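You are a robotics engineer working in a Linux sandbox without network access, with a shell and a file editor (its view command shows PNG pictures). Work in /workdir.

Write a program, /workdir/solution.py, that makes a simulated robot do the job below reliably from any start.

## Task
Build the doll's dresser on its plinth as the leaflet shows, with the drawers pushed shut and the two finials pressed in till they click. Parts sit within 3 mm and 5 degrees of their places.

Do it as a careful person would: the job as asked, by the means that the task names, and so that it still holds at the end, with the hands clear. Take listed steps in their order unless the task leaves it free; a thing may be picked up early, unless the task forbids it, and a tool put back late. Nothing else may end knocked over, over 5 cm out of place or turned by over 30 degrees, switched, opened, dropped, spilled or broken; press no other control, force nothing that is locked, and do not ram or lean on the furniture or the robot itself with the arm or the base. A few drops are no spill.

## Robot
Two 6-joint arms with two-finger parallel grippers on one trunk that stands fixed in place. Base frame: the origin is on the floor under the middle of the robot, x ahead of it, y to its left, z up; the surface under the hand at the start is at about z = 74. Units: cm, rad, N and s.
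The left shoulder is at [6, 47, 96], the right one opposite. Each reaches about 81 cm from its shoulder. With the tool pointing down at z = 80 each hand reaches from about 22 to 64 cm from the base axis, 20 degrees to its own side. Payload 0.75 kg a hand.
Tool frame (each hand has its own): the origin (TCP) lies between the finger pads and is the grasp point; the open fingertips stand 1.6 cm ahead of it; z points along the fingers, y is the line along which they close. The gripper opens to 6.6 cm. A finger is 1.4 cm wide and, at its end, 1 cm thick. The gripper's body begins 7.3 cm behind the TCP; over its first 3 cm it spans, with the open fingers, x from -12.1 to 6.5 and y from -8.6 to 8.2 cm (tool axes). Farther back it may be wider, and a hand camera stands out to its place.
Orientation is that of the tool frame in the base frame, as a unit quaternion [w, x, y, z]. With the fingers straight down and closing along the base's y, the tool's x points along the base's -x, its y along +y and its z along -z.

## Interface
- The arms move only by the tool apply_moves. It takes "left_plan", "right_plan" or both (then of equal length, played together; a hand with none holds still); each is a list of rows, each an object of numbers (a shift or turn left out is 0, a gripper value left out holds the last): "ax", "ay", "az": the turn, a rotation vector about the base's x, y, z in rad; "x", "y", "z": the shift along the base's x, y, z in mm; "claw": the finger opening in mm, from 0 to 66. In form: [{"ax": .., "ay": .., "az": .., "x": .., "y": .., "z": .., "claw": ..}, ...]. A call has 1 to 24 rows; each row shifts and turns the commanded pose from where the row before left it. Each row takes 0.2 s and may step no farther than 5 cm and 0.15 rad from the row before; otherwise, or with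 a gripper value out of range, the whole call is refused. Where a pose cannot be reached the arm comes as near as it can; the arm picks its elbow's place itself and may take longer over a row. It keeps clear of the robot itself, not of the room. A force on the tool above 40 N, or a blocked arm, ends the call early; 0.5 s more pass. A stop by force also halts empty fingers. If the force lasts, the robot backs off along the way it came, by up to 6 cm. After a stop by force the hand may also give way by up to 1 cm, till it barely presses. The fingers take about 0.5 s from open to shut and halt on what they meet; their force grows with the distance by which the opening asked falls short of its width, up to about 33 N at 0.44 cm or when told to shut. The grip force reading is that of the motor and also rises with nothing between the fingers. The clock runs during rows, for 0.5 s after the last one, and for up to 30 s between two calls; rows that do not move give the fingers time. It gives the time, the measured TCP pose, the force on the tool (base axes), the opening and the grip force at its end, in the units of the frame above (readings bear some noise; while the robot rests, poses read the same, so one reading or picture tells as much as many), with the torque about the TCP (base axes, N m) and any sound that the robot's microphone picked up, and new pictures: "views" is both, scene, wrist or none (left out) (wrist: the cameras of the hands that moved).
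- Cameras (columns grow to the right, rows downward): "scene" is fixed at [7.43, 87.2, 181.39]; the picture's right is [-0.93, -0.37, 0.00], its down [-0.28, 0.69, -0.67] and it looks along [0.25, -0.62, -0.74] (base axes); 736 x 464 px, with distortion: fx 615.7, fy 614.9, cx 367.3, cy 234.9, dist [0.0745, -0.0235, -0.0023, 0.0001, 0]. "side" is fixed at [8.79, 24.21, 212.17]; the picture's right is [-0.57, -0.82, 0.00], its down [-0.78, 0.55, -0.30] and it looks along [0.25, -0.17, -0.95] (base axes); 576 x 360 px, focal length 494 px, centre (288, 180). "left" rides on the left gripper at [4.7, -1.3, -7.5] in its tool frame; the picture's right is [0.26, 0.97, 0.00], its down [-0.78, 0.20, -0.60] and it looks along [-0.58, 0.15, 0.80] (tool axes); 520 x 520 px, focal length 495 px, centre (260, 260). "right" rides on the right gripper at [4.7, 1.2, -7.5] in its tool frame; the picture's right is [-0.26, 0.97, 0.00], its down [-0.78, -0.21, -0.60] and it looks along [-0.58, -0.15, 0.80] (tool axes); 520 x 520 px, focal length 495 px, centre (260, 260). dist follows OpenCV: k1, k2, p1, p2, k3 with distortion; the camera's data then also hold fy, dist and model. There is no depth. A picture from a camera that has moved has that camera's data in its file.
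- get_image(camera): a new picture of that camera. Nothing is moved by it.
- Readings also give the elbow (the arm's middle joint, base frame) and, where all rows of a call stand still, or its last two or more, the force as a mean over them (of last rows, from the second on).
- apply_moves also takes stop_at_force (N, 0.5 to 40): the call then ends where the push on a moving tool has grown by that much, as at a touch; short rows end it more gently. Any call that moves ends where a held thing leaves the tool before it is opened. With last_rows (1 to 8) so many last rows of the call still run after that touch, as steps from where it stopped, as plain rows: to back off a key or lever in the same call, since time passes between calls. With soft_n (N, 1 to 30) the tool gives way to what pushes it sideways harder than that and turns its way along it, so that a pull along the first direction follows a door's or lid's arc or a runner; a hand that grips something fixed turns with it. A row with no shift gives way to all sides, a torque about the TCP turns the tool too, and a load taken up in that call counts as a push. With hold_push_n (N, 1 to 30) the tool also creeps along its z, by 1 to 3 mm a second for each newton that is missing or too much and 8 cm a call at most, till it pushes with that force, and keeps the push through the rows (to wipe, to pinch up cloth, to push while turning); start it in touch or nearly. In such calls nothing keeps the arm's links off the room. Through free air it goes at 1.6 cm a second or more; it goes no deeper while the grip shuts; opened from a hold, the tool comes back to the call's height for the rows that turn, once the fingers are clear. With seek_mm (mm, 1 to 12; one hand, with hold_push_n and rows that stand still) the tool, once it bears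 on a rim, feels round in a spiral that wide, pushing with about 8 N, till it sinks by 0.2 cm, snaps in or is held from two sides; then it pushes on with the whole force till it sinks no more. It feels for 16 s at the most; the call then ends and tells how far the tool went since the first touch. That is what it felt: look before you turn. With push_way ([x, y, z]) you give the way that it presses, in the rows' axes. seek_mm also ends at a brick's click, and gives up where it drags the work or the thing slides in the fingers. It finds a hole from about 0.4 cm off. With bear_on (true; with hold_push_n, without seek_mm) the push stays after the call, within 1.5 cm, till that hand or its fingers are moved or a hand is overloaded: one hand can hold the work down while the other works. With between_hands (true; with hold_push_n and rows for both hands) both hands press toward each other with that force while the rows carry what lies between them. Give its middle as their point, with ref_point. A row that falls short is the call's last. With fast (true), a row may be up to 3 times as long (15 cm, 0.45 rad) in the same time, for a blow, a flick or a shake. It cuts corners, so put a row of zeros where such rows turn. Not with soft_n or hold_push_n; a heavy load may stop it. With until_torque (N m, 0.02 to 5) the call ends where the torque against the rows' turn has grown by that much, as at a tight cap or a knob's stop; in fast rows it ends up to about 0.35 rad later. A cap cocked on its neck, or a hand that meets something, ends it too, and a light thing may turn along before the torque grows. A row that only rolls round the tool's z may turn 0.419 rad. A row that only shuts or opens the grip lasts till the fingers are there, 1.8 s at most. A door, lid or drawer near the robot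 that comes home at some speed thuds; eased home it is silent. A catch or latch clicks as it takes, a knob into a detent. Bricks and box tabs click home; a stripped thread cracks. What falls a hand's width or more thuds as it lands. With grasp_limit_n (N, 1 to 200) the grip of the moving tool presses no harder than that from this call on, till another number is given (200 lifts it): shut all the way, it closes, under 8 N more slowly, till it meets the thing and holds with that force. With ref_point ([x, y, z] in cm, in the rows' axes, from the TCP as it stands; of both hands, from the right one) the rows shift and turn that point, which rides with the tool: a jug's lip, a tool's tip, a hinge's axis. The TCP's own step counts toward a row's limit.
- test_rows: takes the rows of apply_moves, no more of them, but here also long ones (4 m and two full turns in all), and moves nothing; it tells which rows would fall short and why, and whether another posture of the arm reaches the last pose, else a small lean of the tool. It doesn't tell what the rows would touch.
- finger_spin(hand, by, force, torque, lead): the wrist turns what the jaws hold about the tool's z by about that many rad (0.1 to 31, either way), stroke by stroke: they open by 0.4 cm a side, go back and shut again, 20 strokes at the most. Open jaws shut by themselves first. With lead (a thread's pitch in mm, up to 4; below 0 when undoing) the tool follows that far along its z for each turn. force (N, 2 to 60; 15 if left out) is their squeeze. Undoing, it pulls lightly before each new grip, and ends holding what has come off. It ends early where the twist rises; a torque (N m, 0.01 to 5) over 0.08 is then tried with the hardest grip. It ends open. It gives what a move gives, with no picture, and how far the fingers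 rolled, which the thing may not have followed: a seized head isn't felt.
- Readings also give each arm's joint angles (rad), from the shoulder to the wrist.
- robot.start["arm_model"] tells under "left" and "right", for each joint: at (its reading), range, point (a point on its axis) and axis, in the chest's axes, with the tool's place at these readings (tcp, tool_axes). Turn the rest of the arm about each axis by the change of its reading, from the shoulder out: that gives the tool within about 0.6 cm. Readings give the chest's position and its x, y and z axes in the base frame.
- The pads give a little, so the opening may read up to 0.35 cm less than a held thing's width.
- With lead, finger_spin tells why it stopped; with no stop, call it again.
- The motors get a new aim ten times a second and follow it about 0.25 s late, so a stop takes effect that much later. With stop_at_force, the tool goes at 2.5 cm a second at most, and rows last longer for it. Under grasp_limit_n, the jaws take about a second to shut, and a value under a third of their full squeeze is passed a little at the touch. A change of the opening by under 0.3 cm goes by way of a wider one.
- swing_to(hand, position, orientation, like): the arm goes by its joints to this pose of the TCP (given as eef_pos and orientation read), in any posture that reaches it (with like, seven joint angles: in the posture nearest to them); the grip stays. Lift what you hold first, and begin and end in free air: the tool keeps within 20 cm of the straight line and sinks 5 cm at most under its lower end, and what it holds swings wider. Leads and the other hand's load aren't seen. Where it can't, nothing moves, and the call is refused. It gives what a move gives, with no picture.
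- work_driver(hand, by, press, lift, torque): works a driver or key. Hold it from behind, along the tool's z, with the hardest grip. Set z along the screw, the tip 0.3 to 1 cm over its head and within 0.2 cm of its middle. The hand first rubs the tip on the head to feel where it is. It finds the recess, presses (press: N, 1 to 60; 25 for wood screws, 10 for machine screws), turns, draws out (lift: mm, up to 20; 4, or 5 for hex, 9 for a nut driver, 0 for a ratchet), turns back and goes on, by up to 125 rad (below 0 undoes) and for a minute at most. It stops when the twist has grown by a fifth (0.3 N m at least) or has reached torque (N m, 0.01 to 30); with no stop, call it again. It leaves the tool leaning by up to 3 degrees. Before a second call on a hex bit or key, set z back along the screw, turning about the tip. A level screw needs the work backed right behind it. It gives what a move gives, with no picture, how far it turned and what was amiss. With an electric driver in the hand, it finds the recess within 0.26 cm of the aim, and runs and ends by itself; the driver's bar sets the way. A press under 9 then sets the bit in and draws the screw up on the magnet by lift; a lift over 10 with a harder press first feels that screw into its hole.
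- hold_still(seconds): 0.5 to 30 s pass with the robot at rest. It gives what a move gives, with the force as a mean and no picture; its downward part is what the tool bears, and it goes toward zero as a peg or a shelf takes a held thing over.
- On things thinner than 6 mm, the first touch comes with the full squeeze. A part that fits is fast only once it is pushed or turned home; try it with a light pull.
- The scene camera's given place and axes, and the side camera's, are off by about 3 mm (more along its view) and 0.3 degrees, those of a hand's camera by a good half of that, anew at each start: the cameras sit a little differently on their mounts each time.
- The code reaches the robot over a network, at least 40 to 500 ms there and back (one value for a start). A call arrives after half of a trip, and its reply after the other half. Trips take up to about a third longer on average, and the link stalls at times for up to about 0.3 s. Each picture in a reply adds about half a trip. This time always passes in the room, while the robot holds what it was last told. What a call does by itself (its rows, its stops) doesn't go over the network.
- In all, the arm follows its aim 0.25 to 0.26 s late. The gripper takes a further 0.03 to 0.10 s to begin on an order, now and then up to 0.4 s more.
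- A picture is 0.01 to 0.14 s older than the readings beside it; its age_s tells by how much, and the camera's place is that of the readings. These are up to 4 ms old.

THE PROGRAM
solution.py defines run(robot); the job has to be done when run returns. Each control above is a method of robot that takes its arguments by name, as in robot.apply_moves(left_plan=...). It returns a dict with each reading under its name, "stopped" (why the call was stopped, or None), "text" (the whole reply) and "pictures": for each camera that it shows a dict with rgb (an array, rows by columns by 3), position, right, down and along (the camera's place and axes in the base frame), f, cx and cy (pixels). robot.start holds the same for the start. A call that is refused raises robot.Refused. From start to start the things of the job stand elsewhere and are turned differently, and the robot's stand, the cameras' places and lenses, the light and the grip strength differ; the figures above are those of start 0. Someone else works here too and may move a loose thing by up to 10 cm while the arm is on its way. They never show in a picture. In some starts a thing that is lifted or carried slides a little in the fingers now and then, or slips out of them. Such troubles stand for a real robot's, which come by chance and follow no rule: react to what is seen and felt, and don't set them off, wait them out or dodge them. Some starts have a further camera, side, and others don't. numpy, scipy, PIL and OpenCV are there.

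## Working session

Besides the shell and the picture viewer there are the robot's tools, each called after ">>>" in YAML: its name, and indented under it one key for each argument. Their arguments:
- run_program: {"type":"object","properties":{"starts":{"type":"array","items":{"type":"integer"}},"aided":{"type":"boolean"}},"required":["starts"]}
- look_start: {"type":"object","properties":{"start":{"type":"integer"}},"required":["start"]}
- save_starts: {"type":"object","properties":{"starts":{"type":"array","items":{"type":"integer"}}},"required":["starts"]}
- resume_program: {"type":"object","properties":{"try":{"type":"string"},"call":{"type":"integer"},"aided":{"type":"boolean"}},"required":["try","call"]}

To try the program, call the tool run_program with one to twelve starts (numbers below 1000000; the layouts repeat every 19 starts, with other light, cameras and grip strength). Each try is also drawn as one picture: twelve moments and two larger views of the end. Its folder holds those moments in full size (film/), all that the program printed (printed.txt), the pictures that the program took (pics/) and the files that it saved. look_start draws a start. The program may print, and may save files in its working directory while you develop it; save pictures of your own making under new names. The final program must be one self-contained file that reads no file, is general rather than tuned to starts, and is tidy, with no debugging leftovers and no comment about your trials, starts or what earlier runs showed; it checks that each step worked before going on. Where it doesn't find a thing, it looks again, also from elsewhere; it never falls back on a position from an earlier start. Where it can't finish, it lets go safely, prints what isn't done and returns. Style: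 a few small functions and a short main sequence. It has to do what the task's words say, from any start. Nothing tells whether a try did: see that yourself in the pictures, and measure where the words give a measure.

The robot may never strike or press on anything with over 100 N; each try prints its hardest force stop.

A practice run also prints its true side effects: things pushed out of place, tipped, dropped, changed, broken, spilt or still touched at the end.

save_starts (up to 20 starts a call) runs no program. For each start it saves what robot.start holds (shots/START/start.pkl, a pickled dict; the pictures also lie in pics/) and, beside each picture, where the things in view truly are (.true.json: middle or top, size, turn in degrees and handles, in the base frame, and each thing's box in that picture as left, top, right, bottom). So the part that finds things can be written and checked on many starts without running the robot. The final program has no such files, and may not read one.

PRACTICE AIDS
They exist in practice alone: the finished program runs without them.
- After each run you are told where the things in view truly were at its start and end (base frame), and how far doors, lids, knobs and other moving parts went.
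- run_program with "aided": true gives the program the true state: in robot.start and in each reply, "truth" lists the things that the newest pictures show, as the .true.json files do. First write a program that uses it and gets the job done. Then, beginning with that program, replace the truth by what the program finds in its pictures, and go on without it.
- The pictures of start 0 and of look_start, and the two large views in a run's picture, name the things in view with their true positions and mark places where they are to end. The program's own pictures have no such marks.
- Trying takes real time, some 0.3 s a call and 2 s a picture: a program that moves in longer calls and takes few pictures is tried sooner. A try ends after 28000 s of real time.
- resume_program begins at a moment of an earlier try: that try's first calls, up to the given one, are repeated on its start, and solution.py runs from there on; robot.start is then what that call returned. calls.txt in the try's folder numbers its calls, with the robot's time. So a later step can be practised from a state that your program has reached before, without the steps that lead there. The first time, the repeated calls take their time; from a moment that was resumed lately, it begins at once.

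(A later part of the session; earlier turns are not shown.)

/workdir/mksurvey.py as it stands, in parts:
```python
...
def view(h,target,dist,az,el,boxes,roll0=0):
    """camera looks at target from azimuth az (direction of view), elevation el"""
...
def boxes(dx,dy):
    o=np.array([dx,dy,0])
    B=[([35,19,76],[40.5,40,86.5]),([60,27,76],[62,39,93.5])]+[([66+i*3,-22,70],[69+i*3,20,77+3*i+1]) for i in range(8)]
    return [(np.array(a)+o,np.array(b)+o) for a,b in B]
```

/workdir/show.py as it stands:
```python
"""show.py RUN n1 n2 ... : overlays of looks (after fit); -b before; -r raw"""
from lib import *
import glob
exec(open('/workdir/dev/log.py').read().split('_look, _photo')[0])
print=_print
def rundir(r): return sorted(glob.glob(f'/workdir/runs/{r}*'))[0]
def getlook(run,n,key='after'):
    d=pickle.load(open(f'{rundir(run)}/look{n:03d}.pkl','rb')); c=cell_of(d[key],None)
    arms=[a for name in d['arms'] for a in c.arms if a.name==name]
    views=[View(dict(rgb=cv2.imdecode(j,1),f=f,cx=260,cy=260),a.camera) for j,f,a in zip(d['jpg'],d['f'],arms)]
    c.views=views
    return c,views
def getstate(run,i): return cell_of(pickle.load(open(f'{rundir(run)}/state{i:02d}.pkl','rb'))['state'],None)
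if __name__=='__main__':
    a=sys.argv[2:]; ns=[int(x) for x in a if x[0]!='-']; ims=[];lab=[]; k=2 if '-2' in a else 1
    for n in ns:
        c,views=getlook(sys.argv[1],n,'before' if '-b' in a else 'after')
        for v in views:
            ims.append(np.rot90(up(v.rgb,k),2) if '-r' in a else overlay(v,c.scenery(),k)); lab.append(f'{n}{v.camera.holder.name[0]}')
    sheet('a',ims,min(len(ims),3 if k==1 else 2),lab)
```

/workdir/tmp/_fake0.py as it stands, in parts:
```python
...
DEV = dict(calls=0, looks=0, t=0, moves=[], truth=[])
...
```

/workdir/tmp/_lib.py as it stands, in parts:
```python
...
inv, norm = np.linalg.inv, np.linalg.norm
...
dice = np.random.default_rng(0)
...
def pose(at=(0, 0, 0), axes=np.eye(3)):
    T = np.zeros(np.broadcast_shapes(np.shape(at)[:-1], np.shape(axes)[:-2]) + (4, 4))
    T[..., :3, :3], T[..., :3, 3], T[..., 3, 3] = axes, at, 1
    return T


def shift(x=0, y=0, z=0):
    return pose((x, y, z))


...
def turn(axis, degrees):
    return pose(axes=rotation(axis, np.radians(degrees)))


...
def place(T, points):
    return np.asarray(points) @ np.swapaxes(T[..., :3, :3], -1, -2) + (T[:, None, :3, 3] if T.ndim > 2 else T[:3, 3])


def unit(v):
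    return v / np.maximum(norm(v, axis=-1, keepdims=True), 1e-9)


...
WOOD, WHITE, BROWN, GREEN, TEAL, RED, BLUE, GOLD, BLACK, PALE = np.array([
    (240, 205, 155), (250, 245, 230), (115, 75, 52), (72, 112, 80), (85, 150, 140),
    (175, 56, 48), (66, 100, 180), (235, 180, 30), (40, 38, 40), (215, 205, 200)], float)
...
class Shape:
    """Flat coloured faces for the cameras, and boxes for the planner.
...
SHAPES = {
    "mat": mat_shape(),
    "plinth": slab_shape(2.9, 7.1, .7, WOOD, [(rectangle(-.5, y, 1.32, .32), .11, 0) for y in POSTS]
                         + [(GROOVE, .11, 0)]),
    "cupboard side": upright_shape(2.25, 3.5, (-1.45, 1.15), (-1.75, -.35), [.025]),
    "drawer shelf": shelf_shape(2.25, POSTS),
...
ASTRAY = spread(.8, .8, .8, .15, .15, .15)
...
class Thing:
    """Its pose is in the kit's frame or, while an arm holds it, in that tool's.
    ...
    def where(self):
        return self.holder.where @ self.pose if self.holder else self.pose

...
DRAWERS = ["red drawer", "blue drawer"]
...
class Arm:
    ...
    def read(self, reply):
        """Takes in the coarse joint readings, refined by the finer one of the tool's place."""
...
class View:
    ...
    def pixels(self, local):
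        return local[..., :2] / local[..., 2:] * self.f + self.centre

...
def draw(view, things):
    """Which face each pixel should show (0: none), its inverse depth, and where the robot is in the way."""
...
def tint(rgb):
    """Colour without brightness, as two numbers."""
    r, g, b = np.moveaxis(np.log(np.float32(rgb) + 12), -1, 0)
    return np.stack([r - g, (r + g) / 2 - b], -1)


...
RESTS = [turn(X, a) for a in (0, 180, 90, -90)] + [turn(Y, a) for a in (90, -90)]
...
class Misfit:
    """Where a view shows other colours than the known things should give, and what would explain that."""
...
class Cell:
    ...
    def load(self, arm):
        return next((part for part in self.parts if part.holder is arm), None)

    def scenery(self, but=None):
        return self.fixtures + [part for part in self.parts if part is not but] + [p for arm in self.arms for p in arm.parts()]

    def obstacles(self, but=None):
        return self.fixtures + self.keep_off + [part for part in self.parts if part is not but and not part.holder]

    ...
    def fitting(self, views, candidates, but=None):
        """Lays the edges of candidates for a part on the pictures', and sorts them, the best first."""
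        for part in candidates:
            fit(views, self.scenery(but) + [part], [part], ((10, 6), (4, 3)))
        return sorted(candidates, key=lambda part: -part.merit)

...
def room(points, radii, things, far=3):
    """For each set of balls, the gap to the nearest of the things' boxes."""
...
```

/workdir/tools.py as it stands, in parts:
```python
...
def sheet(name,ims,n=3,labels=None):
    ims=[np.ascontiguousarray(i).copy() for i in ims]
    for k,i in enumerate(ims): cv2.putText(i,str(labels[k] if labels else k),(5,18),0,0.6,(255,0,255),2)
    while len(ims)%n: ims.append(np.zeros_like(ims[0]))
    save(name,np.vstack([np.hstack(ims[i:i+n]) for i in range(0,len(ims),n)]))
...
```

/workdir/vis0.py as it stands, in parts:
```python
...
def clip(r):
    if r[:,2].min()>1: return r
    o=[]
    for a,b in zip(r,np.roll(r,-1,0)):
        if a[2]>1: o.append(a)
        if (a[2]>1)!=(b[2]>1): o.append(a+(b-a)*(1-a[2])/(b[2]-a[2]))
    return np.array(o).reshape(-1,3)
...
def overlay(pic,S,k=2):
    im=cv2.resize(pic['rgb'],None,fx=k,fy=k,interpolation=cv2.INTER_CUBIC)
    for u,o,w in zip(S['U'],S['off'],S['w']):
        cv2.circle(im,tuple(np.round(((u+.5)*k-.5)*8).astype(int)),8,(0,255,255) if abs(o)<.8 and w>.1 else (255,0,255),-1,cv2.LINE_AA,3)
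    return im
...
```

```bash
cd /workdir && cat > tmp/hunt.py <<'EOF'
def facets_of(self):
    areas = norm([np.cross(r[0], np.roll(r[0], -1, 0)).sum(0) for r in self.rings], axis=1) / 2
    faces = np.searchsorted(np.cumsum(areas), (np.arange(160) + .5) / 160 * areas.sum())
    points = np.array([dice.uniform(self.rings[i][0].min(0), self.rings[i][0].max(0)) for i in faces])
    solid = (abs(points[:, None] - self.boxes.mean(2)) < np.ptp(self.boxes, axis=2) / 2 + .2).all(2).any(1)
    return points[solid], self.normals[faces[solid]] * areas.sum() / 160, self.colours[faces[solid]]
Shape.facets = functools.cached_property(facets_of); Shape.facets.__set_name__(Shape, 'facets')


def gauge(self, name):
    """A function that tells, for many poses of a part, how much it would explain in each."""
    points, normals, colours = SHAPES[name].facets
    kinds, kind = np.unique(np.round(tint(colours), 1), axis=0, return_inverse=True)
    gains = np.array([self.error - np.minimum(np.square(self.actual - k).sum(2) * .5, .25) * self.usable for k in kinds])
    gains = np.pad(gains, ((0, 0), (1, 1), (1, 1)))
    near = np.pad(self.drawing.near, 1)

    def explained(poses):
        M = np.float32(inv(self.view.camera.where) @ poses)
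        local = place(M, np.float32(points))
        depth = np.maximum(local[..., 2], 8)
        x, y = np.clip(np.moveaxis(local[..., :2] / depth[..., None] * self.view.f + self.view.centre + 1.5, -1, 0), 0, len(near) - 1).astype(int)
        area = -(np.float32(normals) @ np.swapaxes(M[:, :3, :3], 1, 2) * local).sum(2) / depth ** 3 * self.view.f ** 2
        return (gains[kind.ravel(), y, x] * np.maximum(area, 0) * (near[y, x] * (depth - .3) < 1)).sum(1)
    return explained
Misfit.gauge = gauge


def rough_poses(misfits, name, count=6):
    shape, gauges = SHAPES[name], [m.gauge(name) for m in misfits]
    def explained(poses):
        return sum(g(poses) for g in gauges) - 300 * np.maximum(-1.8 - place(poses, shape.facets[0])[..., 2].min(1), 0)
    spots = dice.uniform((-26, -40, -1.8), (14, 40, 20), (400000, 3))
    weight = 1
    for m in misfits:
        local = place(inv(m.view.camera.where), spots)
        px = m.view.pixels(np.maximum(local, (-np.inf, -np.inf, 1)))
        inside = (px > 0).all(1) & (px < m.view.size - 1).all(1) & (local[:, 2] > 10)
        x, y = (px * inside[:, None]).astype(int).T
        hidden = m.drawing.near[y, x] * local[:, 2] > 1
        weight = weight * np.where(inside, np.where(hidden, .003, .003 + np.square(cv2.blur(m.error, (5, 5))[y, x] * 4)), .0003)
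    N = 16000
    at = spots[dice.choice(len(spots), N, p=weight / weight.sum())]
    axes = Rotation.random(N, random_state=dice).as_matrix()
    axes[::2] = (turn(Z, dice.uniform(0, 360, N // 2)) @ np.array(RESTS)[dice.integers(6, size=N // 2)])[:, :3, :3]
    poses = pose(at, axes) @ pose(-.7 * shape.facets[0][dice.integers(len(shape.facets[0]), size=N)])
    gain = explained(poses)
    for kept, size in zip((200, 200, 150, 150, 100, 100, 60, 60, 40, 40, 40, 40), np.geomspace(.8, .08, 12)):
        poses = poses[np.argsort(-gain)[:kept]]
        steps = dice.normal(0, size, (kept, 30, 6)) * (1, 1, 1, .25, .25, .25)
        steps[:, 0] = 0
        tried = pose(poses[:, None, :3, 3] + steps[..., :3], Rotation.from_rotvec(steps[..., 3:].reshape(-1, 3)).as_matrix().reshape(kept, 30, 3, 3) @ poses[:, None, :3, :3])
        gains = explained(tried.reshape(-1, 4, 4)).reshape(kept, 30)
        poses, gain = tried[np.arange(kept), gains.argmax(1)], gains.max(1)
    out = []
    for k in np.argsort(-gain):
        corners = place(poses[k], shape.points)
        if all(norm(corners[:, None] - place(T, shape.points), axis=2).min(1).max() > .9 for T, _ in out):
            out.append((poses[k], gain[k]))
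    return out[:count], explained


def hunt(cell, name):
    misfits = [Misfit(view, cell.scenery()) for view in cell.views]
    roughs, explained = rough_poses(misfits, name)
    shape = SHAPES[name]
    middle = shift(*(shape.low + shape.high) / 2)
    flips = [np.eye(4)] + [middle @ turn(axis, 180) @ inv(middle) for axis in (X, Y, Z)]
    candidates = [Thing(name, T @ flip, ASTRAY) for T, g in roughs if g > .5 * roughs[0][1] for flip in flips]
    found = cell.fitting(cell.views, candidates)
    for p in found:
        p.gain = explained(p.pose[None])[0]
        p.gap = room(place(p.pose, shape.points)[None], 0, cell.obstacles())[0]
    return roughs, found
EOF
cat > tmp/t92.py <<'EOF'
import sys,time,os; sys.path.insert(0,'/workdir')
from show import *
exec(open('tmp/hunt.py').read())
cases=pickle.load(open('tmp/cases.pkl','rb'))
sel=sys.argv[1:]
ims=[];lab=[]
for run,n,name,at,yaw,tilt,known in cases:
    if f'{run[-2:]}:{n}' not in sel: continue
    c,views=getlook(run,n)
    c.parts=[p for p in c.parts if not (p.lying and (p.name==name and (norm(p.where[:3,3]-at)<8 or p.name not in DRAWERS)))]
    t=time.time(); roughs,found=hunt(c,name)
    print(run,n,name,at.round(1),yaw,tilt,f'{time.time()-t:.0f}s')
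    print('   rough',' '.join(f'{g:.0f}:{norm(T[:3,3]-at):.1f}' for T,g in roughs))
    for p in found[:3]:
        print(f'   {p.edges_found:.0f}/{p.edges_in_view:.0f} gain {p.gain:.0f} gap {p.gap:.2f} off {norm(p.pose[:3,3]-at):.2f} tilt {np.degrees(np.arccos(p.pose[2,2])):.0f} yaw {np.degrees(np.arctan2(p.pose[1,0],p.pose[0,0]))-90:.0f}')
    for v in views: ims.append(overlay(v,c.scenery()+found[:1],1)); lab.append(f'{run[-2:]}:{n}')
sheet('a',ims[:12],4,lab[:12])
EOF
export OMP_NUM_THREADS=1 OPENBLAS_NUM_THREADS=1; (python3 tmp/t92.py 81:19 81:26 77:24 77:91 79:20 79:27 91:13 91:84 > tmp/o1.txt 2>&1 &  python3 tmp/t92.py 78:27 78:78 76:50 76:95 79:69 83:49 83:85 84:12 84:41 94:50 > tmp/o2.txt 2>&1; wait); cat tmp/o1.txt tmp/o2.txt
```

```text
023_start77 24 rack side [-12.6  24.8   4.9] -90.0 0 6s
   rough 282:13.4 260:14.7 241:0.2 237:0.6 235:0.1 218:0.9
   102/118 gain 232 gap -0.01 off 0.07 tilt 0 yaw -90
   85/112 gain 229 gap -0.01 off 0.07 tilt 1 yaw -270
   78/111 gain 214 gap -0.01 off 0.06 tilt 180 yaw 90
023_start77 91 rack side [ -1.3 -10.2   4.9] -89.0 0 7s
   rough 731:0.5 723:0.6 719:0.8 714:0.2 711:0.2 707:1.2
   187/224 gain 618 gap -0.02 off 0.03 tilt 0 yaw -89
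   173/235 gain 628 gap -0.03 off 0.05 tilt 1 yaw -90
   151/212 gain 653 gap -0.01 off 0.02 tilt 1 yaw -268
023_start79 20 drawer shelf [ -7.5 -13.5   1.4] -79.0 32 7s
   rough 984:0.3 976:0.7 968:0.9 964:0.2 960:1.4 957:0.7
   173/322 gain 775 gap -0.25 off 0.19 tilt 156 yaw -81
   173/322 gain 729 gap -0.25 off 0.19 tilt 24 yaw -81
   158/333 gain 772 gap -0.24 off 0.20 tilt 156 yaw -261
023_start79 27 drawer shelf [ -7.5 -13.5   1.4] -79.0 32 7s
   rough 1001:1.2 979:1.1 954:1.2 945:1.1 939:0.8 937:1.2
   157/322 gain 678 gap -0.17 off 0.68 tilt 24 yaw -259
   157/322 gain 732 gap -0.17 off 0.68 tilt 156 yaw -259
   131/297 gain 698 gap -0.17 off 0.68 tilt 24 yaw -79
023_start81 19 cupboard side [-16.3  19.8   4.4] -89.0 39 6s
   rough 498:0.8 498:1.0 495:1.4 491:0.7 489:1.3 488:0.3
   52/135 gain 382 gap -0.33 off 0.56 tilt 50 yaw -105
   50/134 gain 396 gap -0.27 off 0.55 tilt 130 yaw -105
   40/108 gain 363 gap -0.28 off 0.60 tilt 128 yaw -113
023_start81 26 cupboard side [-16.3  19.8   4.4] -89.0 39 7s
   rough 418:1.5 412:2.5 406:1.0 404:1.3 402:1.7 393:0.5
   50/106 gain 324 gap -0.42 off 0.42 tilt 137 yaw -97
   44/101 gain 272 gap -0.54 off 0.46 tilt 43 yaw -98
   43/103 gain 306 gap -0.37 off 0.67 tilt 137 yaw 83
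023_start91 13 cupboard side [-12.6   9.    4.4] -88.0 0 7s
   rough 608:0.4 602:0.8 583:0.7 569:0.7 568:0.5 566:1.3
   147/173 gain 547 gap 0.01 off 0.07 tilt 0 yaw -88
   143/184 gain 546 gap 0.02 off 0.07 tilt 0 yaw -88
   133/181 gain 544 gap 0.01 off 0.07 tilt 180 yaw -88
023_start91 84 cupboard side [-6.8 19.5  2.2] -85.0 90 5s
   rough 904:0.8 900:0.7 896:0.3 886:0.5 881:0.7 878:0.8
   171/191 gain 820 gap 0.02 off 0.08 tilt 90 yaw 46
   171/193 gain 820 gap 0.02 off 0.08 tilt 90 yaw -183
   126/194 gain 787 gap 0.02 off 0.08 tilt 90 yaw -6
023_start76 50 blue drawer [-6.3 -3.1  2.5] -91.0 49 8s
   rough 1182:0.9 1182:0.9 1176:1.6 1165:1.3 1161:0.8 1156:0.5
   53/213 gain 1020 gap -0.86 off 0.52 tilt 81 yaw -157
   51/220 gain 1011 gap -0.38 off 0.18 tilt 81 yaw -106
   27/155 gain 699 gap -0.68 off 0.88 tilt 95 yaw -58
023_start76 95 blue drawer [-5.3 -3.2  2. ] -90.0 23 8s
   rough 1454:3.0 1424:3.0 1415:2.6 1406:2.2 1405:2.7 1400:2.9
   69/291 gain 516 gap -0.32 off 2.51 tilt 116 yaw -84
   34/208 gain 473 gap -0.35 off 2.24 tilt 115 yaw -78
   38/223 gain 1141 gap -0.41 off 3.27 tilt 103 yaw 34
023_start78 27 rack side [ 0.6 -1.4  9.7] -1.0 90 6s
   rough 198:7.9 194:9.8 193:7.3 191:10.6 186:9.1 186:10.0
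   32/226 gain 118 gap 1.76 off 10.69 tilt 98 yaw -189
   31/232 gain 110 gap 1.75 off 10.67 tilt 98 yaw -8
   29/228 gain 162 gap 1.80 off 7.41 tilt 174 yaw 70
023_start78 78 rack side [ 0.8 -1.1  9.7] -1.0 90 6s
   rough 572:5.6 554:6.0 527:5.7 505:4.6 498:8.1 473:0.6
   175/242 gain 363 gap -0.04 off 0.07 tilt 90 yaw -90
   159/244 gain 441 gap -0.04 off 0.34 tilt 90 yaw -90
   120/224 gain 382 gap -0.05 off 0.54 tilt 90 yaw 90
023_start79 69 blue drawer [-6.2 -3.2  2.2] -89.0 40 8s
   rough 1466:1.5 1456:2.8 1433:2.2 1432:1.3 1431:2.6 1428:2.3
   99/236 gain 939 gap -0.21 off 2.13 tilt 40 yaw -269
   77/229 gain 1260 gap -0.29 off 1.95 tilt 140 yaw -269
   65/217 gain 324 gap -0.20 off 2.09 tilt 41 yaw -89
023_start83 49 cupboard side [3.3 1.6 1.8] -164.0 111 7s
   rough 518:16.1 490:15.7 460:15.2 400:14.9 372:16.3 348:15.4
   23/123 gain 102 gap 3.00 off 15.63 tilt 21 yaw -26
   39/177 gain 213 gap 3.00 off 15.76 tilt 92 yaw 2
   25/138 gain 153 gap 3.00 off 15.35 tilt 15 yaw -198
023_start83 49 cupboard side [-1.4 -1.3  1.7] -82.0 90 6s
   rough 546:11.6 488:13.7 482:9.9 394:13.6 374:10.7 373:10.8
   13/70 gain 76 gap 3.00 off 13.59 tilt 113 yaw -53
   15/85 gain 105 gap 3.00 off 13.39 tilt 112 yaw -236
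   10/87 gain 234 gap 3.00 off 13.79 tilt 66 yaw -240
023_start83 85 cupboard side [3.2 1.4 1.6] -180.0 106 6s
   rough 756:8.2 697:8.4 696:8.3 626:8.2 600:8.3 591:7.8
   21/92 gain 231 gap -0.27 off 7.42 tilt 18 yaw -51
   14/76 gain 427 gap 0.66 off 7.72 tilt 166 yaw -231
   12/74 gain 323 gap -0.04 off 7.68 tilt 17 yaw -229
023_start84 12 cupboard side [-16.3  11.8   4.6] -90.0 9 6s
   rough 930:0.5 928:0.8 908:0.9 904:0.7 903:1.3 903:1.4
   102/210 gain 820 gap 0.00 off 0.91 tilt 9 yaw -270
   99/211 gain 814 gap 0.00 off 0.91 tilt 9 yaw -270
   100/226 gain 873 gap -0.08 off 0.82 tilt 170 yaw -89
023_start84 41 cupboard side [-15.8  10.9   1.3] 90.0 103 6s
   rough 849:0.7 847:0.5 837:1.0 834:0.1 813:0.5 811:0.7
   267/268 gain 814 gap -0.00 off 0.04 tilt 103 yaw -100
   266/270 gain 813 gap -0.00 off 0.04 tilt 103 yaw -100
   265/268 gain 814 gap -0.01 off 0.04 tilt 103 yaw -100
023_start94 50 finial [ -3.7 -26.6   0.7] -85.0 90 3s
   rough 77:0.4 67:0.4
   53/60 gain 66 gap 0.06 off 0.15 tilt 90 yaw -176
   53/60 gain 68 gap 0.06 off 0.15 tilt 90 yaw 4
   36/56 gain 52 gap 0.05 off 0.17 tilt 91 yaw -176
```

```bash
cd /workdir && python3 tmp/t92.py 81:19 79:20 76:50 84:12 78:27 83:85 > /dev/null
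```

```text
(no output)
```

View /workdir/tmp/a.png

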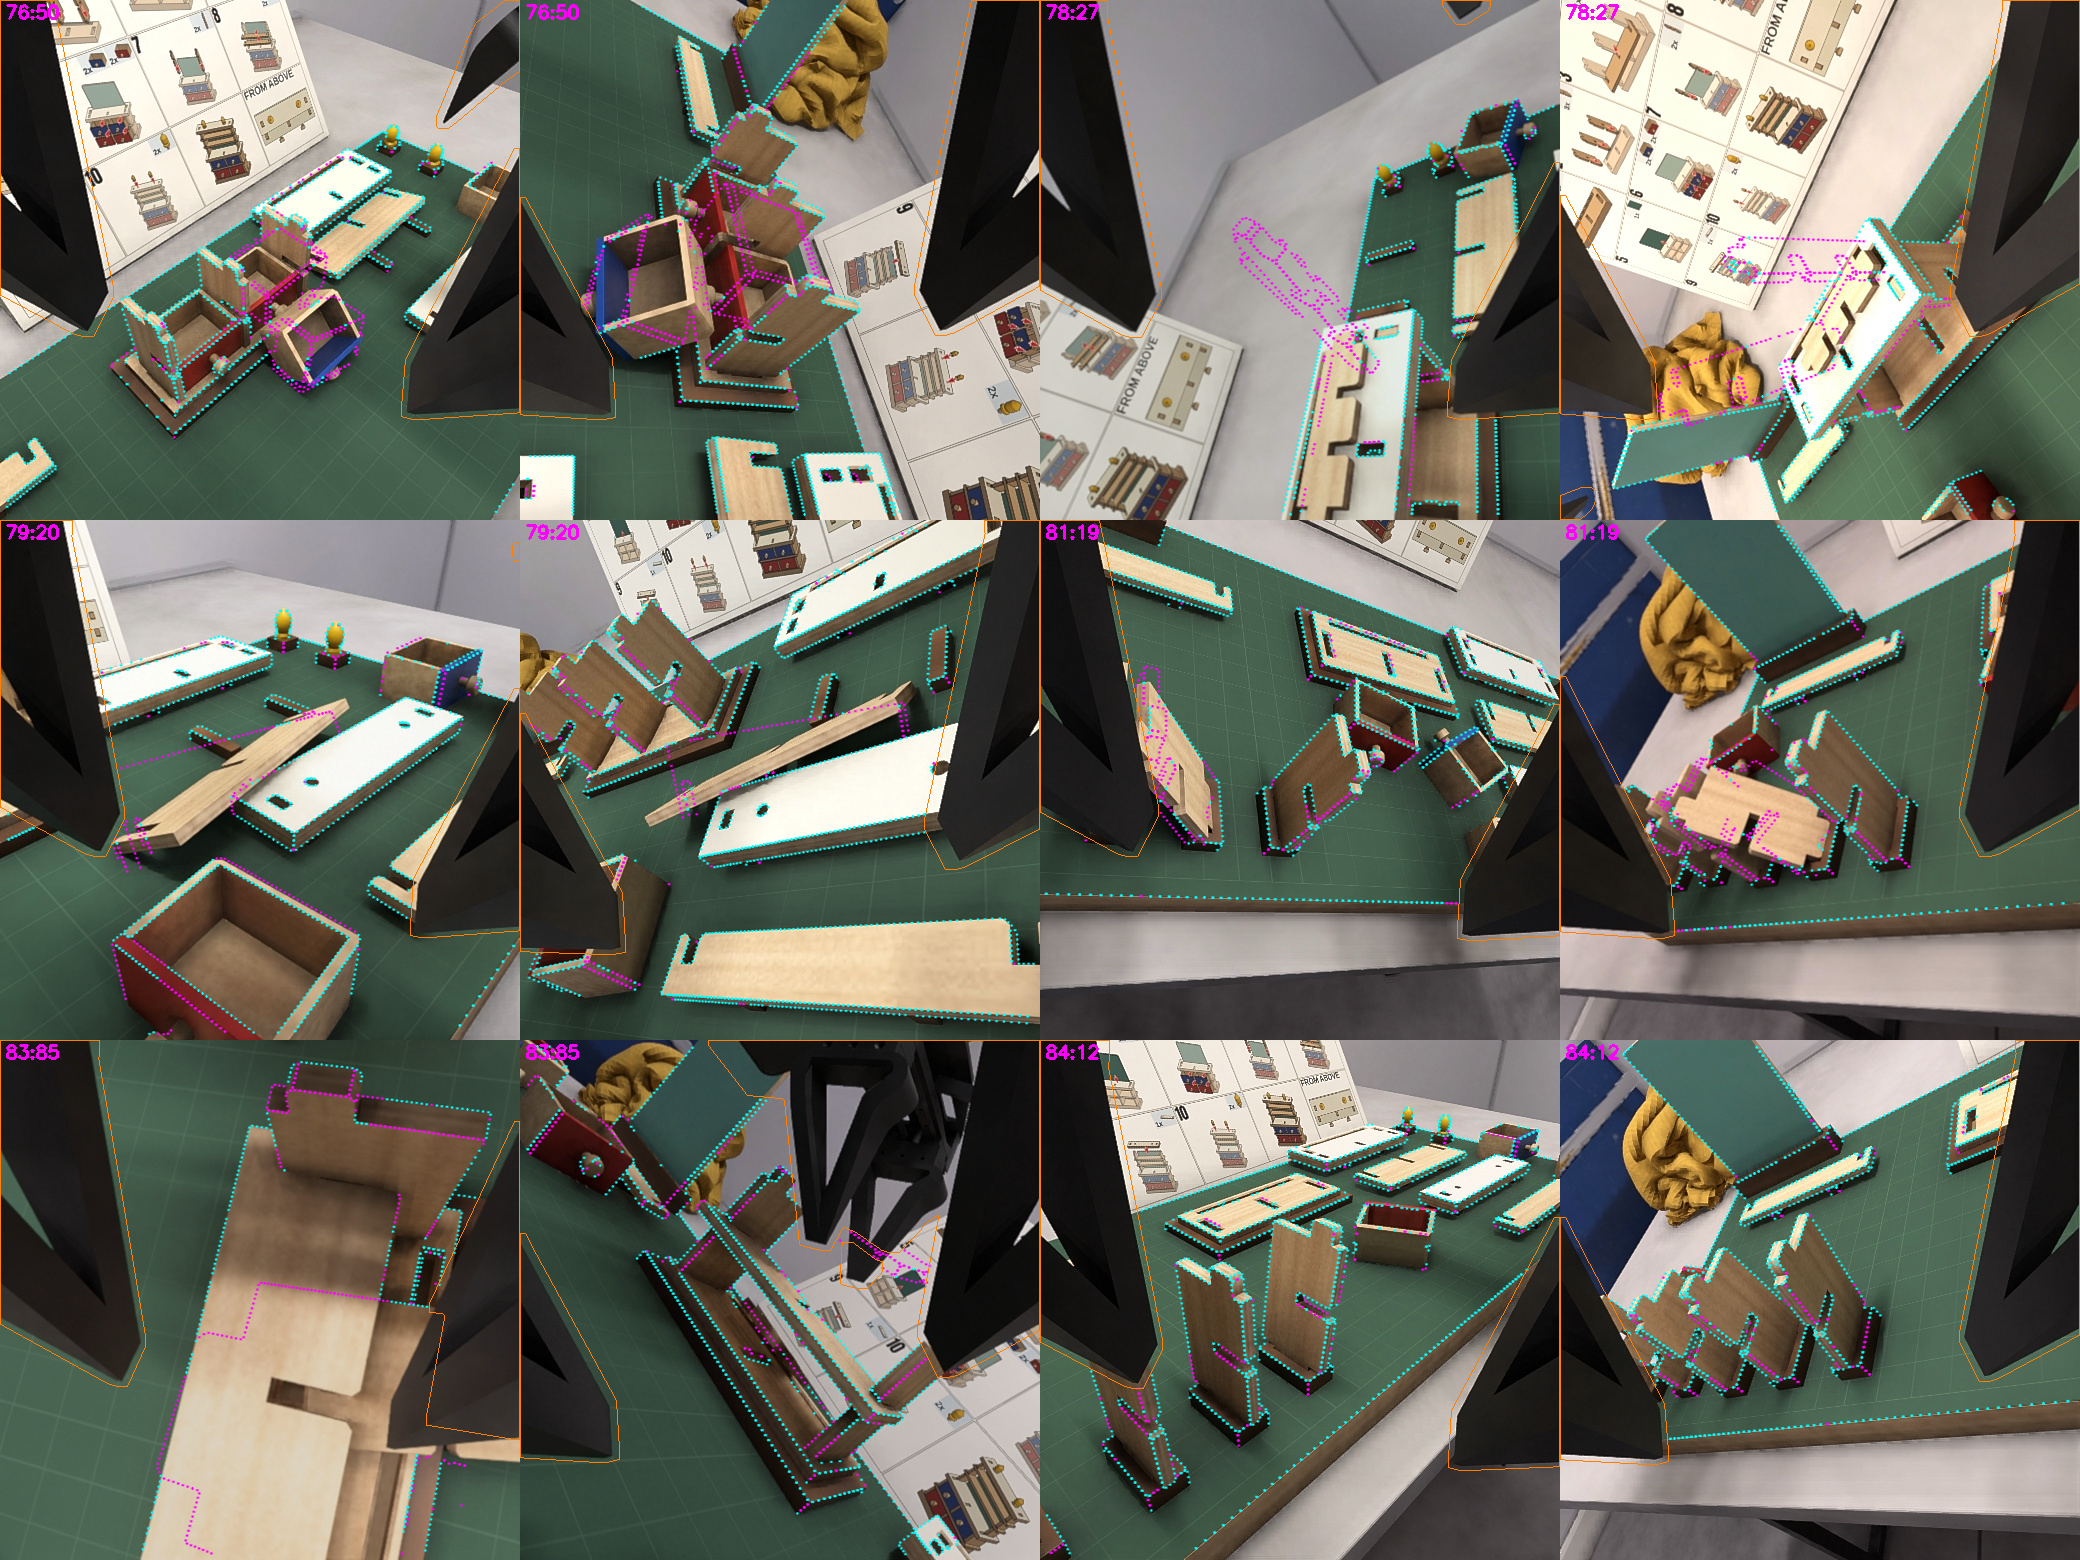

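```bash
cd /workdir && cat > tmp/t93.py <<'EOF'
import sys,time,os; sys.path.insert(0,'/workdir')
from show import *
exec(open('tmp/hunt.py').read())
cases=pickle.load(open('tmp/cases.pkl','rb'))
sel=sys.argv[1:]
ims=[];lab=[]
for run,n,name,at,yaw,tilt,known in cases:
    if f'{run[-2:]}:{n}' not in sel: continue
    c,views=getlook(run,n)
    c.parts=[p for p in c.parts if not (p.lying and (p.name==name and (norm(p.where[:3,3]-at)<8 or p.name not in DRAWERS)))]
    misfits = [Misfit(view, c.scenery()) for view in views]
    roughs, explained = rough_poses(misfits, name)
    for v,m in zip(views,misfits):
        ims.append(overlay(v,c.scenery()+[Thing(name,roughs[0][0])],1)); lab.append(f'{run[-2:]}:{n}')
        g=m.error - np.minimum(np.square(m.actual - tint(WOOD)).sum(2) * .5, .25) * m.usable
        ims.append(np.rot90(up(np.uint8(np.clip(np.dstack([g*1000,-g*1000,0*g]),0,255)),2),2)); lab.append('')
sheet('a',ims[:12],4,lab[:12])
EOF
python3 tmp/t93.py 81:19 79:20 76:50
```

```text
(no output)
```

View /workdir/tmp/a.png

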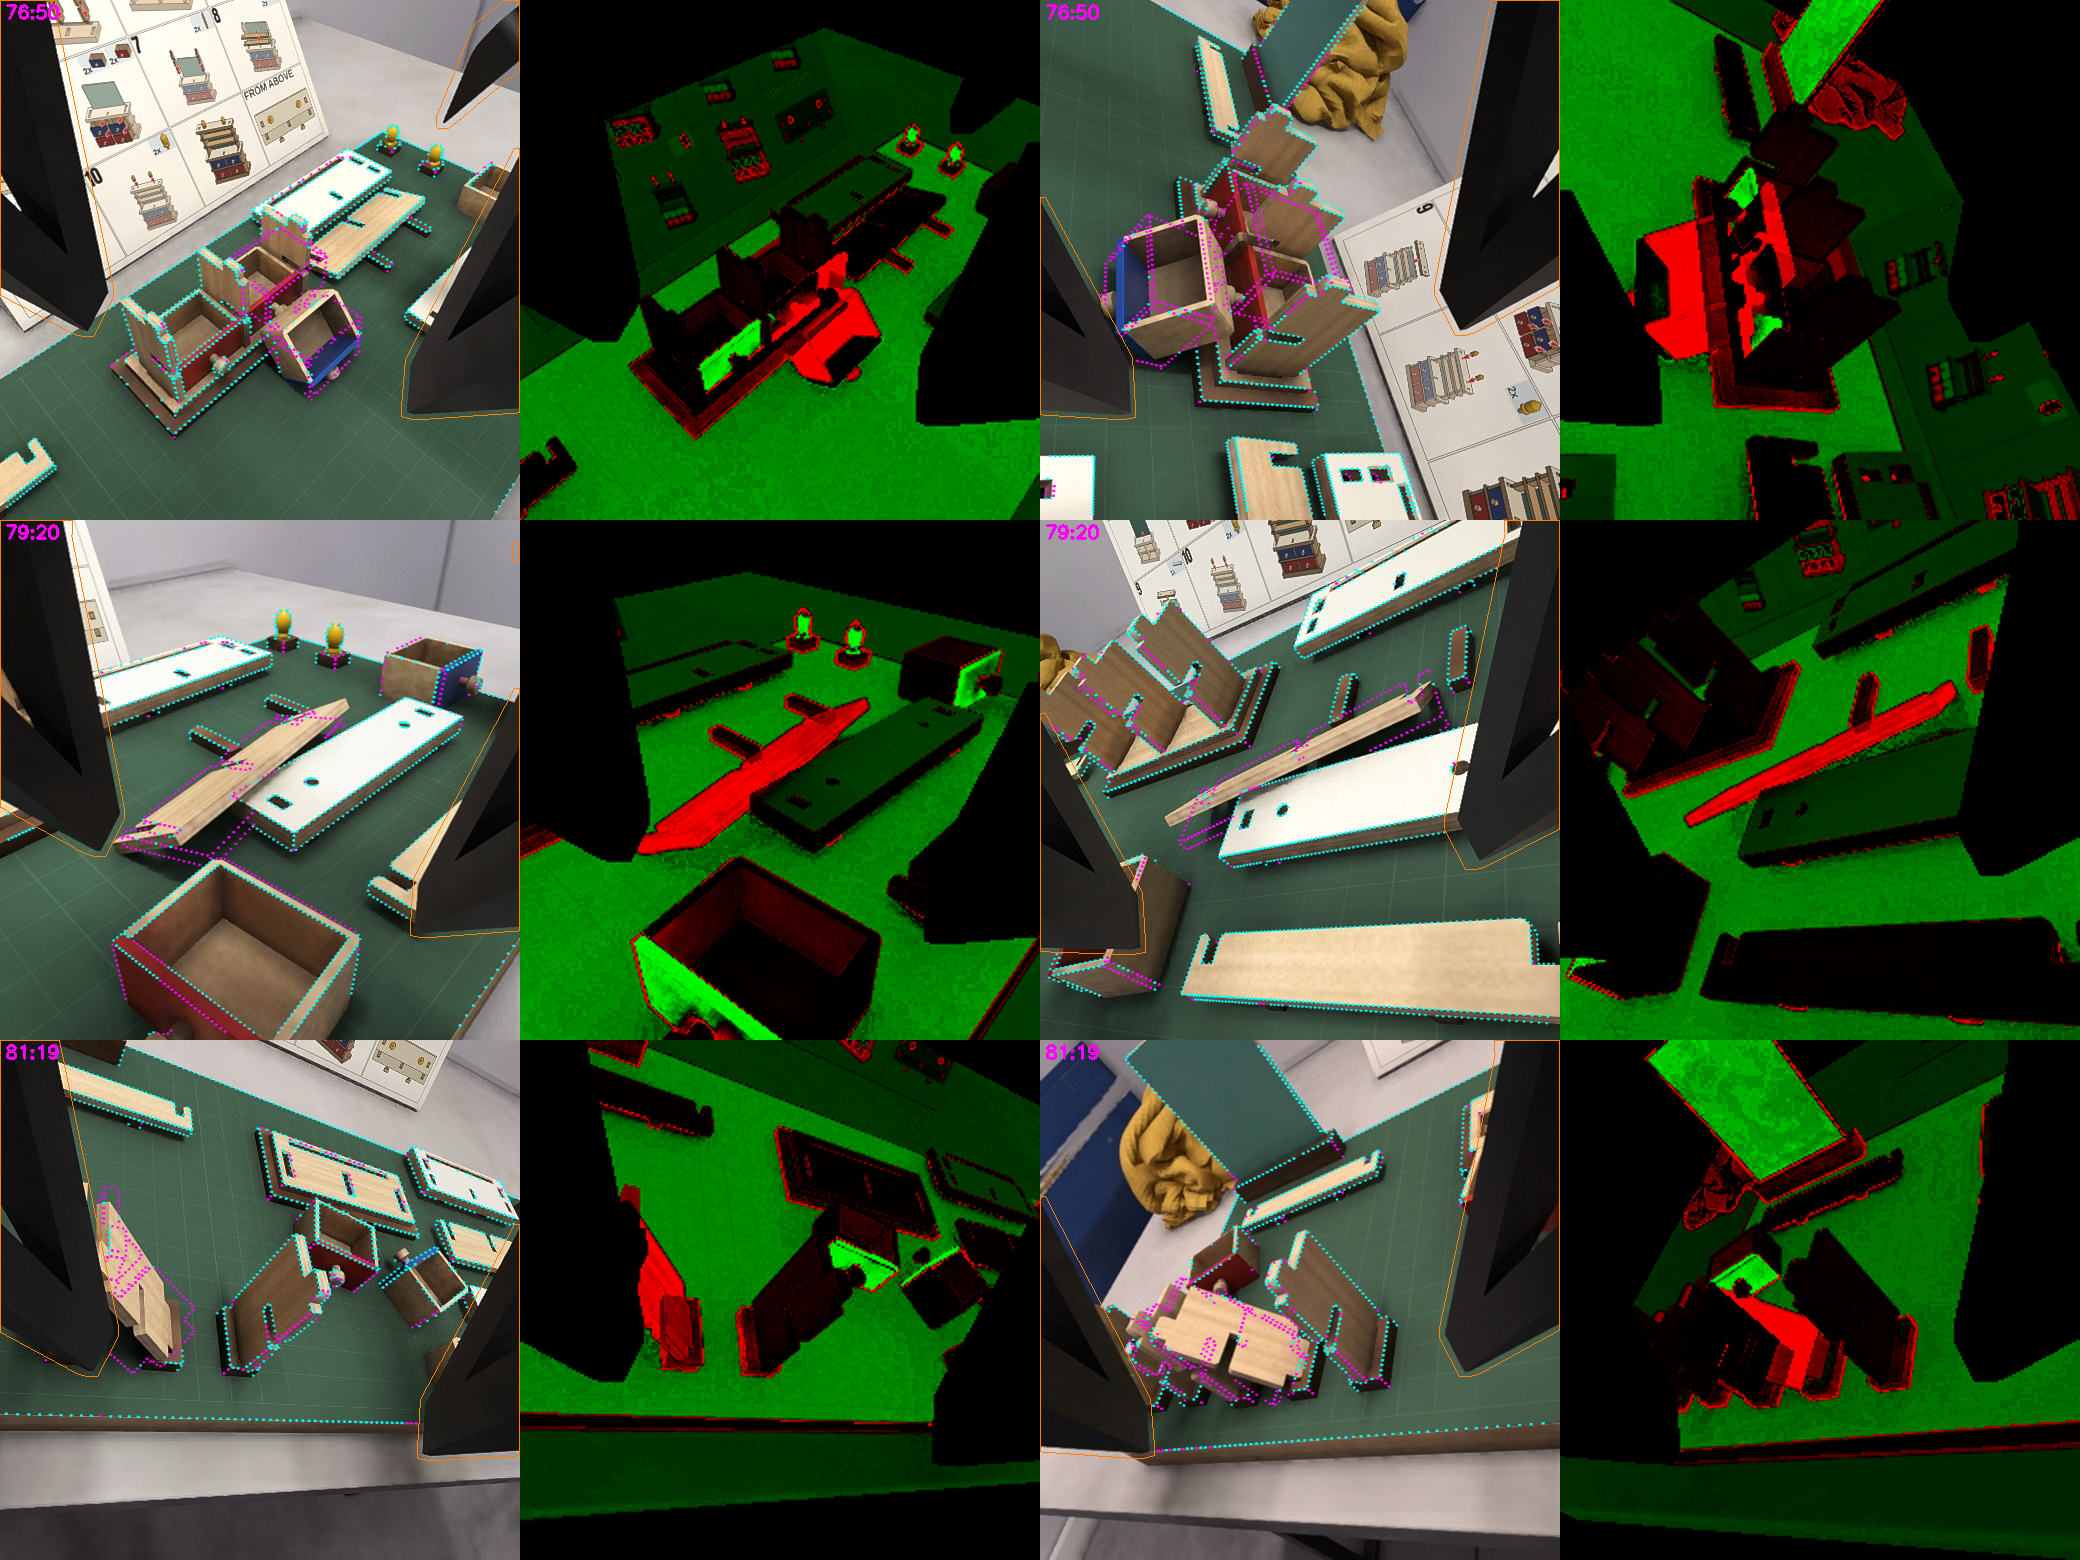

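```bash
cd /workdir && cat > tmp/hunt.py <<'EOF'
import os
P=lambda k,d: float(os.environ.get(k,d))
def strewn(weights, count):
    """So many indices, each about as often as its weight asks for."""
    return np.searchsorted(np.cumsum(weights), (np.arange(count) + dice.random(count)) / count * np.sum(weights))

def samples(self, count):
    areas = norm([np.cross(r[0], np.roll(r[0], -1, 0)).sum(0) for r in self.rings], axis=1) / 2
    faces = strewn(areas, count)
    points = np.array([dice.uniform(self.rings[i][0].min(0), self.rings[i][0].max(0)) for i in faces])
    solid = (abs(points[:, None] - self.boxes.mean(2)) < np.ptp(self.boxes, axis=2) / 2 + .2).all(2).any(1)
    lengths = norm(self.ends - self.starts, axis=1)
    if self.is_round: lengths = lengths * 0 + 1e-6
    edges = strewn(lengths, count)
    along = (self.ends - self.starts)[edges]
    return (np.float32(points[solid]), np.float32(self.normals[faces[solid]] * areas.sum() / count), self.colours[faces[solid]],
            np.float32(self.starts[edges] + dice.random((count, 1)) * along), np.float32(unit(along) * lengths.sum() / count), np.float32(self.normals[self.face_of[edges]]))
Shape.samples = samples


def edge_gaps(rgb, usable):
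    logs = np.log(cv2.GaussianBlur(np.float32(rgb), (0, 0), .8) + 25) * 100
    dx, dy = [cv2.Sobel(logs, -1, *d) for d in ((1, 0), (0, 1))]
    edges = (cv2.Canny(np.int16(dx), np.int16(dy), P('LO', 25), P('HI', 50), L2gradient=True) > 0) & usable
    bearing = np.arctan2(2 * (dx * dy).sum(2), (dx * dx - dy * dy).sum(2))
    return np.array([cv2.distanceTransform(np.uint8(~edges | (np.cos(bearing - a) < .85)), cv2.DIST_L2, 3) for a in np.arange(16) * np.pi / 8])


class Misfit2(Misfit):
    def __init__(self, view, things):
        Misfit.__init__(self, view, things)
        self.full = view
        drawing = draw(view, things)
        usable = (drawing.face > 0) & ~drawing.hidden
        self.gaps = edge_gaps(view.rgb, usable)
        known = edge_gaps(np.nan_to_num(drawing.colours, nan=150)[drawing.face], usable)
        self.fresh = np.float32(np.clip(known / 3 - .5, P('OLD', .15), 1) * usable)
        self.near = drawing.near
        self.gains = {}

    def explained(self, sample, poses, slack):
        points, normals, colours, marks, along, facing = sample
        view = self.full
        M = np.float32(inv(view.camera.where) @ poses)
        R = np.swapaxes(M[:, :3, :3], 1, 2)

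        def seen(points):
            local = points @ R + M[:, None, :3, 3]
            depth = np.maximum(local[..., 2], 8)
            at = local[..., :2] / depth[..., None] * np.float32(view.f) + np.float32(view.centre + .5)
            x, y = np.moveaxis(at.clip(0, view.size[0] - 1).astype(int), -1, 0)
            return local, depth, x, y, (self.near[y, x] * (depth - .3) < 1) & (x % 519 > 0) & (y % 519 > 0)

        local, depth, x, y, shown = seen(points)
        area = -(normals @ R * local).sum(2) / depth ** 3 * view.f ** 2 / 4
        y, x = y // 2, x // 2
        gain = self.error[y, x] - np.minimum(np.square(self.actual[y, x] - tint(colours)).sum(2) * .5, .25) * self.usable[y, x]
        total = (gain * np.maximum(area, 0) * shown).sum(1)
        local, depth, x, y, shown = seen(marks)
        way = along @ R
        way = (way[..., :2] - local[..., :2] * (way[..., 2] / depth)[..., None]) / depth[..., None] * view.f
        bearing = np.round(np.arctan2(way[..., 0], -way[..., 1]) * 16 / np.pi).astype(int) % 16
        shown &= (facing @ R * local).sum(2) < 0
        gain = np.maximum(1 - self.gaps[bearing, y, x] / slack, 0) * self.fresh[bearing, y, x] - P('BIAS', .2) * self.usable[y // 2, x // 2]
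        return total + P('W', 1.5) * (gain * norm(way, axis=2) * shown).sum(1)


def rough_poses(cell, misfits, name, count=6):
    shape = SHAPES[name]
    spots = dice.uniform((-26, -40, -1.8), (14, 40, 20), (400000, 3))
    weight = 1
    for m in misfits:
        local = place(inv(m.view.camera.where), spots)
        px = m.view.pixels(np.maximum(local, (-np.inf, -np.inf, 1)))
        inside = (px > 0).all(1) & (px < m.view.size - 1).all(1) & (local[:, 2] > 10)
        x, y = (px * inside[:, None]).astype(int).T
        hidden = m.drawing.near[y, x] * local[:, 2] > 1
        weight = weight * np.where(inside, np.where(hidden, .003, .003 + np.square(cv2.blur(m.error, (5, 5))[y, x] * 4)), .0003)
    N = 16000
    at = spots[strewn(weight, N)]
    axes = Rotation.random(N, random_state=dice).as_matrix()
    axes[::2] = (turn(Z, dice.uniform(0, 360, N // 2)) @ np.array(RESTS)[dice.integers(6, size=N // 2)])[:, :3, :3]
    poses = pose(at, axes) @ pose(-.7 * shape.points[dice.integers(len(shape.points), size=N)])
    grid = np.moveaxis(np.mgrid[-30:18:.4, -44:44:.4, -2.2:24:.4], 0, -1)
    t=time.time()
    free = room(grid.reshape(-1, 1, 3), 0, cell.obstacles(), 2).reshape(grid.shape[:3])
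    DEV['tgrid']=time.time()-t
    def explained(poses, count, slack):
        sample = shape.samples(count)
        gaps = free[tuple(np.moveaxis(np.clip((place(poses, sample[3]) - grid[0, 0, 0]) / .4 + .5, 0, np.array(free.shape) - 1).astype(int), -1, 0))]
        gain = sum(m.explained(sample, poses, slack) for m in misfits)
        return gain - P('PEN', 4000) * np.maximum(-gaps, 0).mean(1) - 100 * np.maximum(gaps.min(1) - .3, 0)
    gain = explained(poses, 60, 20)
    middle = shift(*(shape.low + shape.high) / 2)
    flips = np.array([middle @ turn(axis, 180) @ inv(middle) for axis in (X, Y, Z)])
    for kept, size in zip(np.geomspace(P('K', 300), 20, int(P('G', 16))).astype(int), np.geomspace(.8, .06, int(P('G', 16)))):
        poses = poses[np.argsort(-gain)[:kept]]
        steps = dice.normal(0, size, (kept, 30, 6)) * (1, 1, 1, .25, .25, .25) * (dice.random((kept, 30, 6)) < .6)
        tried = pose(poses[:, None, :3, 3] + steps[..., :3], Rotation.from_rotvec(steps[..., 3:].reshape(-1, 3)).as_matrix().reshape(kept, 30, 3, 3) @ poses[:, None, :3, :3])
        tried[:, 0], tried[:, 1:4] = poses, poses[:, None] @ flips
        gains = explained(tried.reshape(-1, 4, 4), int(80 / size ** .5), 3 + 15 * size).reshape(kept, 30)
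        poses, gain = tried[np.arange(kept), gains.argmax(1)], gains.max(1)
    out = []
    for k in np.argsort(-gain):
        corners = place(poses[k], shape.points)
        if all(norm(corners[:, None] - place(T, shape.points), axis=2).min(1).max() > .6 for T, _ in out):
            out.append((poses[k], gain[k]))
    return out[:count], lambda poses: explained(poses, 400, 4)


def hunt(cell, name):
    misfits = [Misfit2(view, cell.scenery()) for view in cell.views]
    roughs, explained = rough_poses(cell, misfits, name, 3)
    shape = SHAPES[name]
    middle = shift(*(shape.low + shape.high) / 2)
    flips = [np.eye(4)] + [middle @ turn(axis, 180) @ inv(middle) for axis in (X, Y, Z)]
    candidates = [Thing(name, T @ flip, ASTRAY) for T, g in roughs for flip in flips]
    found = cell.fitting(cell.views, candidates)
    for p in found:
        p.gain = explained(p.pose[None])[0]
        p.gap = room(place(p.pose, shape.points)[None], 0, cell.obstacles())[0]
    return roughs, found
EOF
cat > tmp/t92.py <<'EOF'
import sys,time,os; sys.path.insert(0,'/workdir')
from show import *
exec(open('tmp/hunt.py').read())
cases=pickle.load(open('tmp/cases.pkl','rb'))
sel=sys.argv[1:]
ims=[];lab=[]
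for run,n,name,at,yaw,tilt,known in cases:
    if f'{run[-2:]}:{n}' not in sel: continue
    c,views=getlook(run,n)
    c.parts=[p for p in c.parts if not (p.lying and (p.name==name and (norm(p.where[:3,3]-at)<8 or p.name not in DRAWERS)))]
    t=time.time(); roughs,found=hunt(c,name)
    p=found[0]; off=norm(p.pose[:3,3]-at); tl=np.degrees(np.arccos(p.pose[2,2]))
    print('OK ' if off<.3 and abs(tl-tilt)<5 else '-- ',f'{run[-2:]}:{n}',name,at.round(1),yaw,tilt,f'{time.time()-t:.0f}s','| rough',' '.join(f'{g:.0f}:{norm(T[:3,3]-at):.1f}' for T,g in roughs),
      f'| {p.edges_found:.0f}/{p.edges_in_view:.0f} gain {p.gain:.0f} gap {p.gap:.2f} off {off:.2f} tilt {tl:.0f} yaw {np.degrees(np.arctan2(p.pose[1,0],p.pose[0,0]))-90:.0f}',flush=True)
    for v in views: ims.append(overlay(v,c.scenery()+found[:1],1)); lab.append(f'{run[-2:]}:{n}')
sheet('a',ims[:12],4,lab[:12])
EOF
cat > t92.sh <<'EOF'
export OMP_NUM_THREADS=1 OPENBLAS_NUM_THREADS=1; (python3 tmp/t92.py 81:19 81:26 77:24 77:91 79:20 79:27 91:13 91:84 76:26 85:172 86:28 > tmp/o1.txt 2>&1 &  python3 tmp/t92.py 78:27 78:78 76:50 76:95 79:69 83:49 83:41 84:12 84:41 94:50 78:115 > tmp/o2.txt 2>&1; wait); cat tmp/o1.txt tmp/o2.txt
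EOF
bash t92.sh
```

```text
Traceback (most recent call last):
  File "/workdir/tmp/t92.py", line 11, in <module>
    t=time.time(); roughs,found=hunt(c,name)
                                ~~~~^^^^^^^^
  File "<string>", line 113, in hunt
  File "<string>", line 80, in rough_poses
IndexError: index 400000 is out of bounds for axis 0 with size 400000
Traceback (most recent call last):
  File "/workdir/tmp/t92.py", line 11, in <module>
    t=time.time(); roughs,found=hunt(c,name)
                                ~~~~^^^^^^^^
  File "<string>", line 113, in hunt
  File "<string>", line 80, in rough_poses
IndexError: index 400000 is out of bounds for axis 0 with size 400000
```

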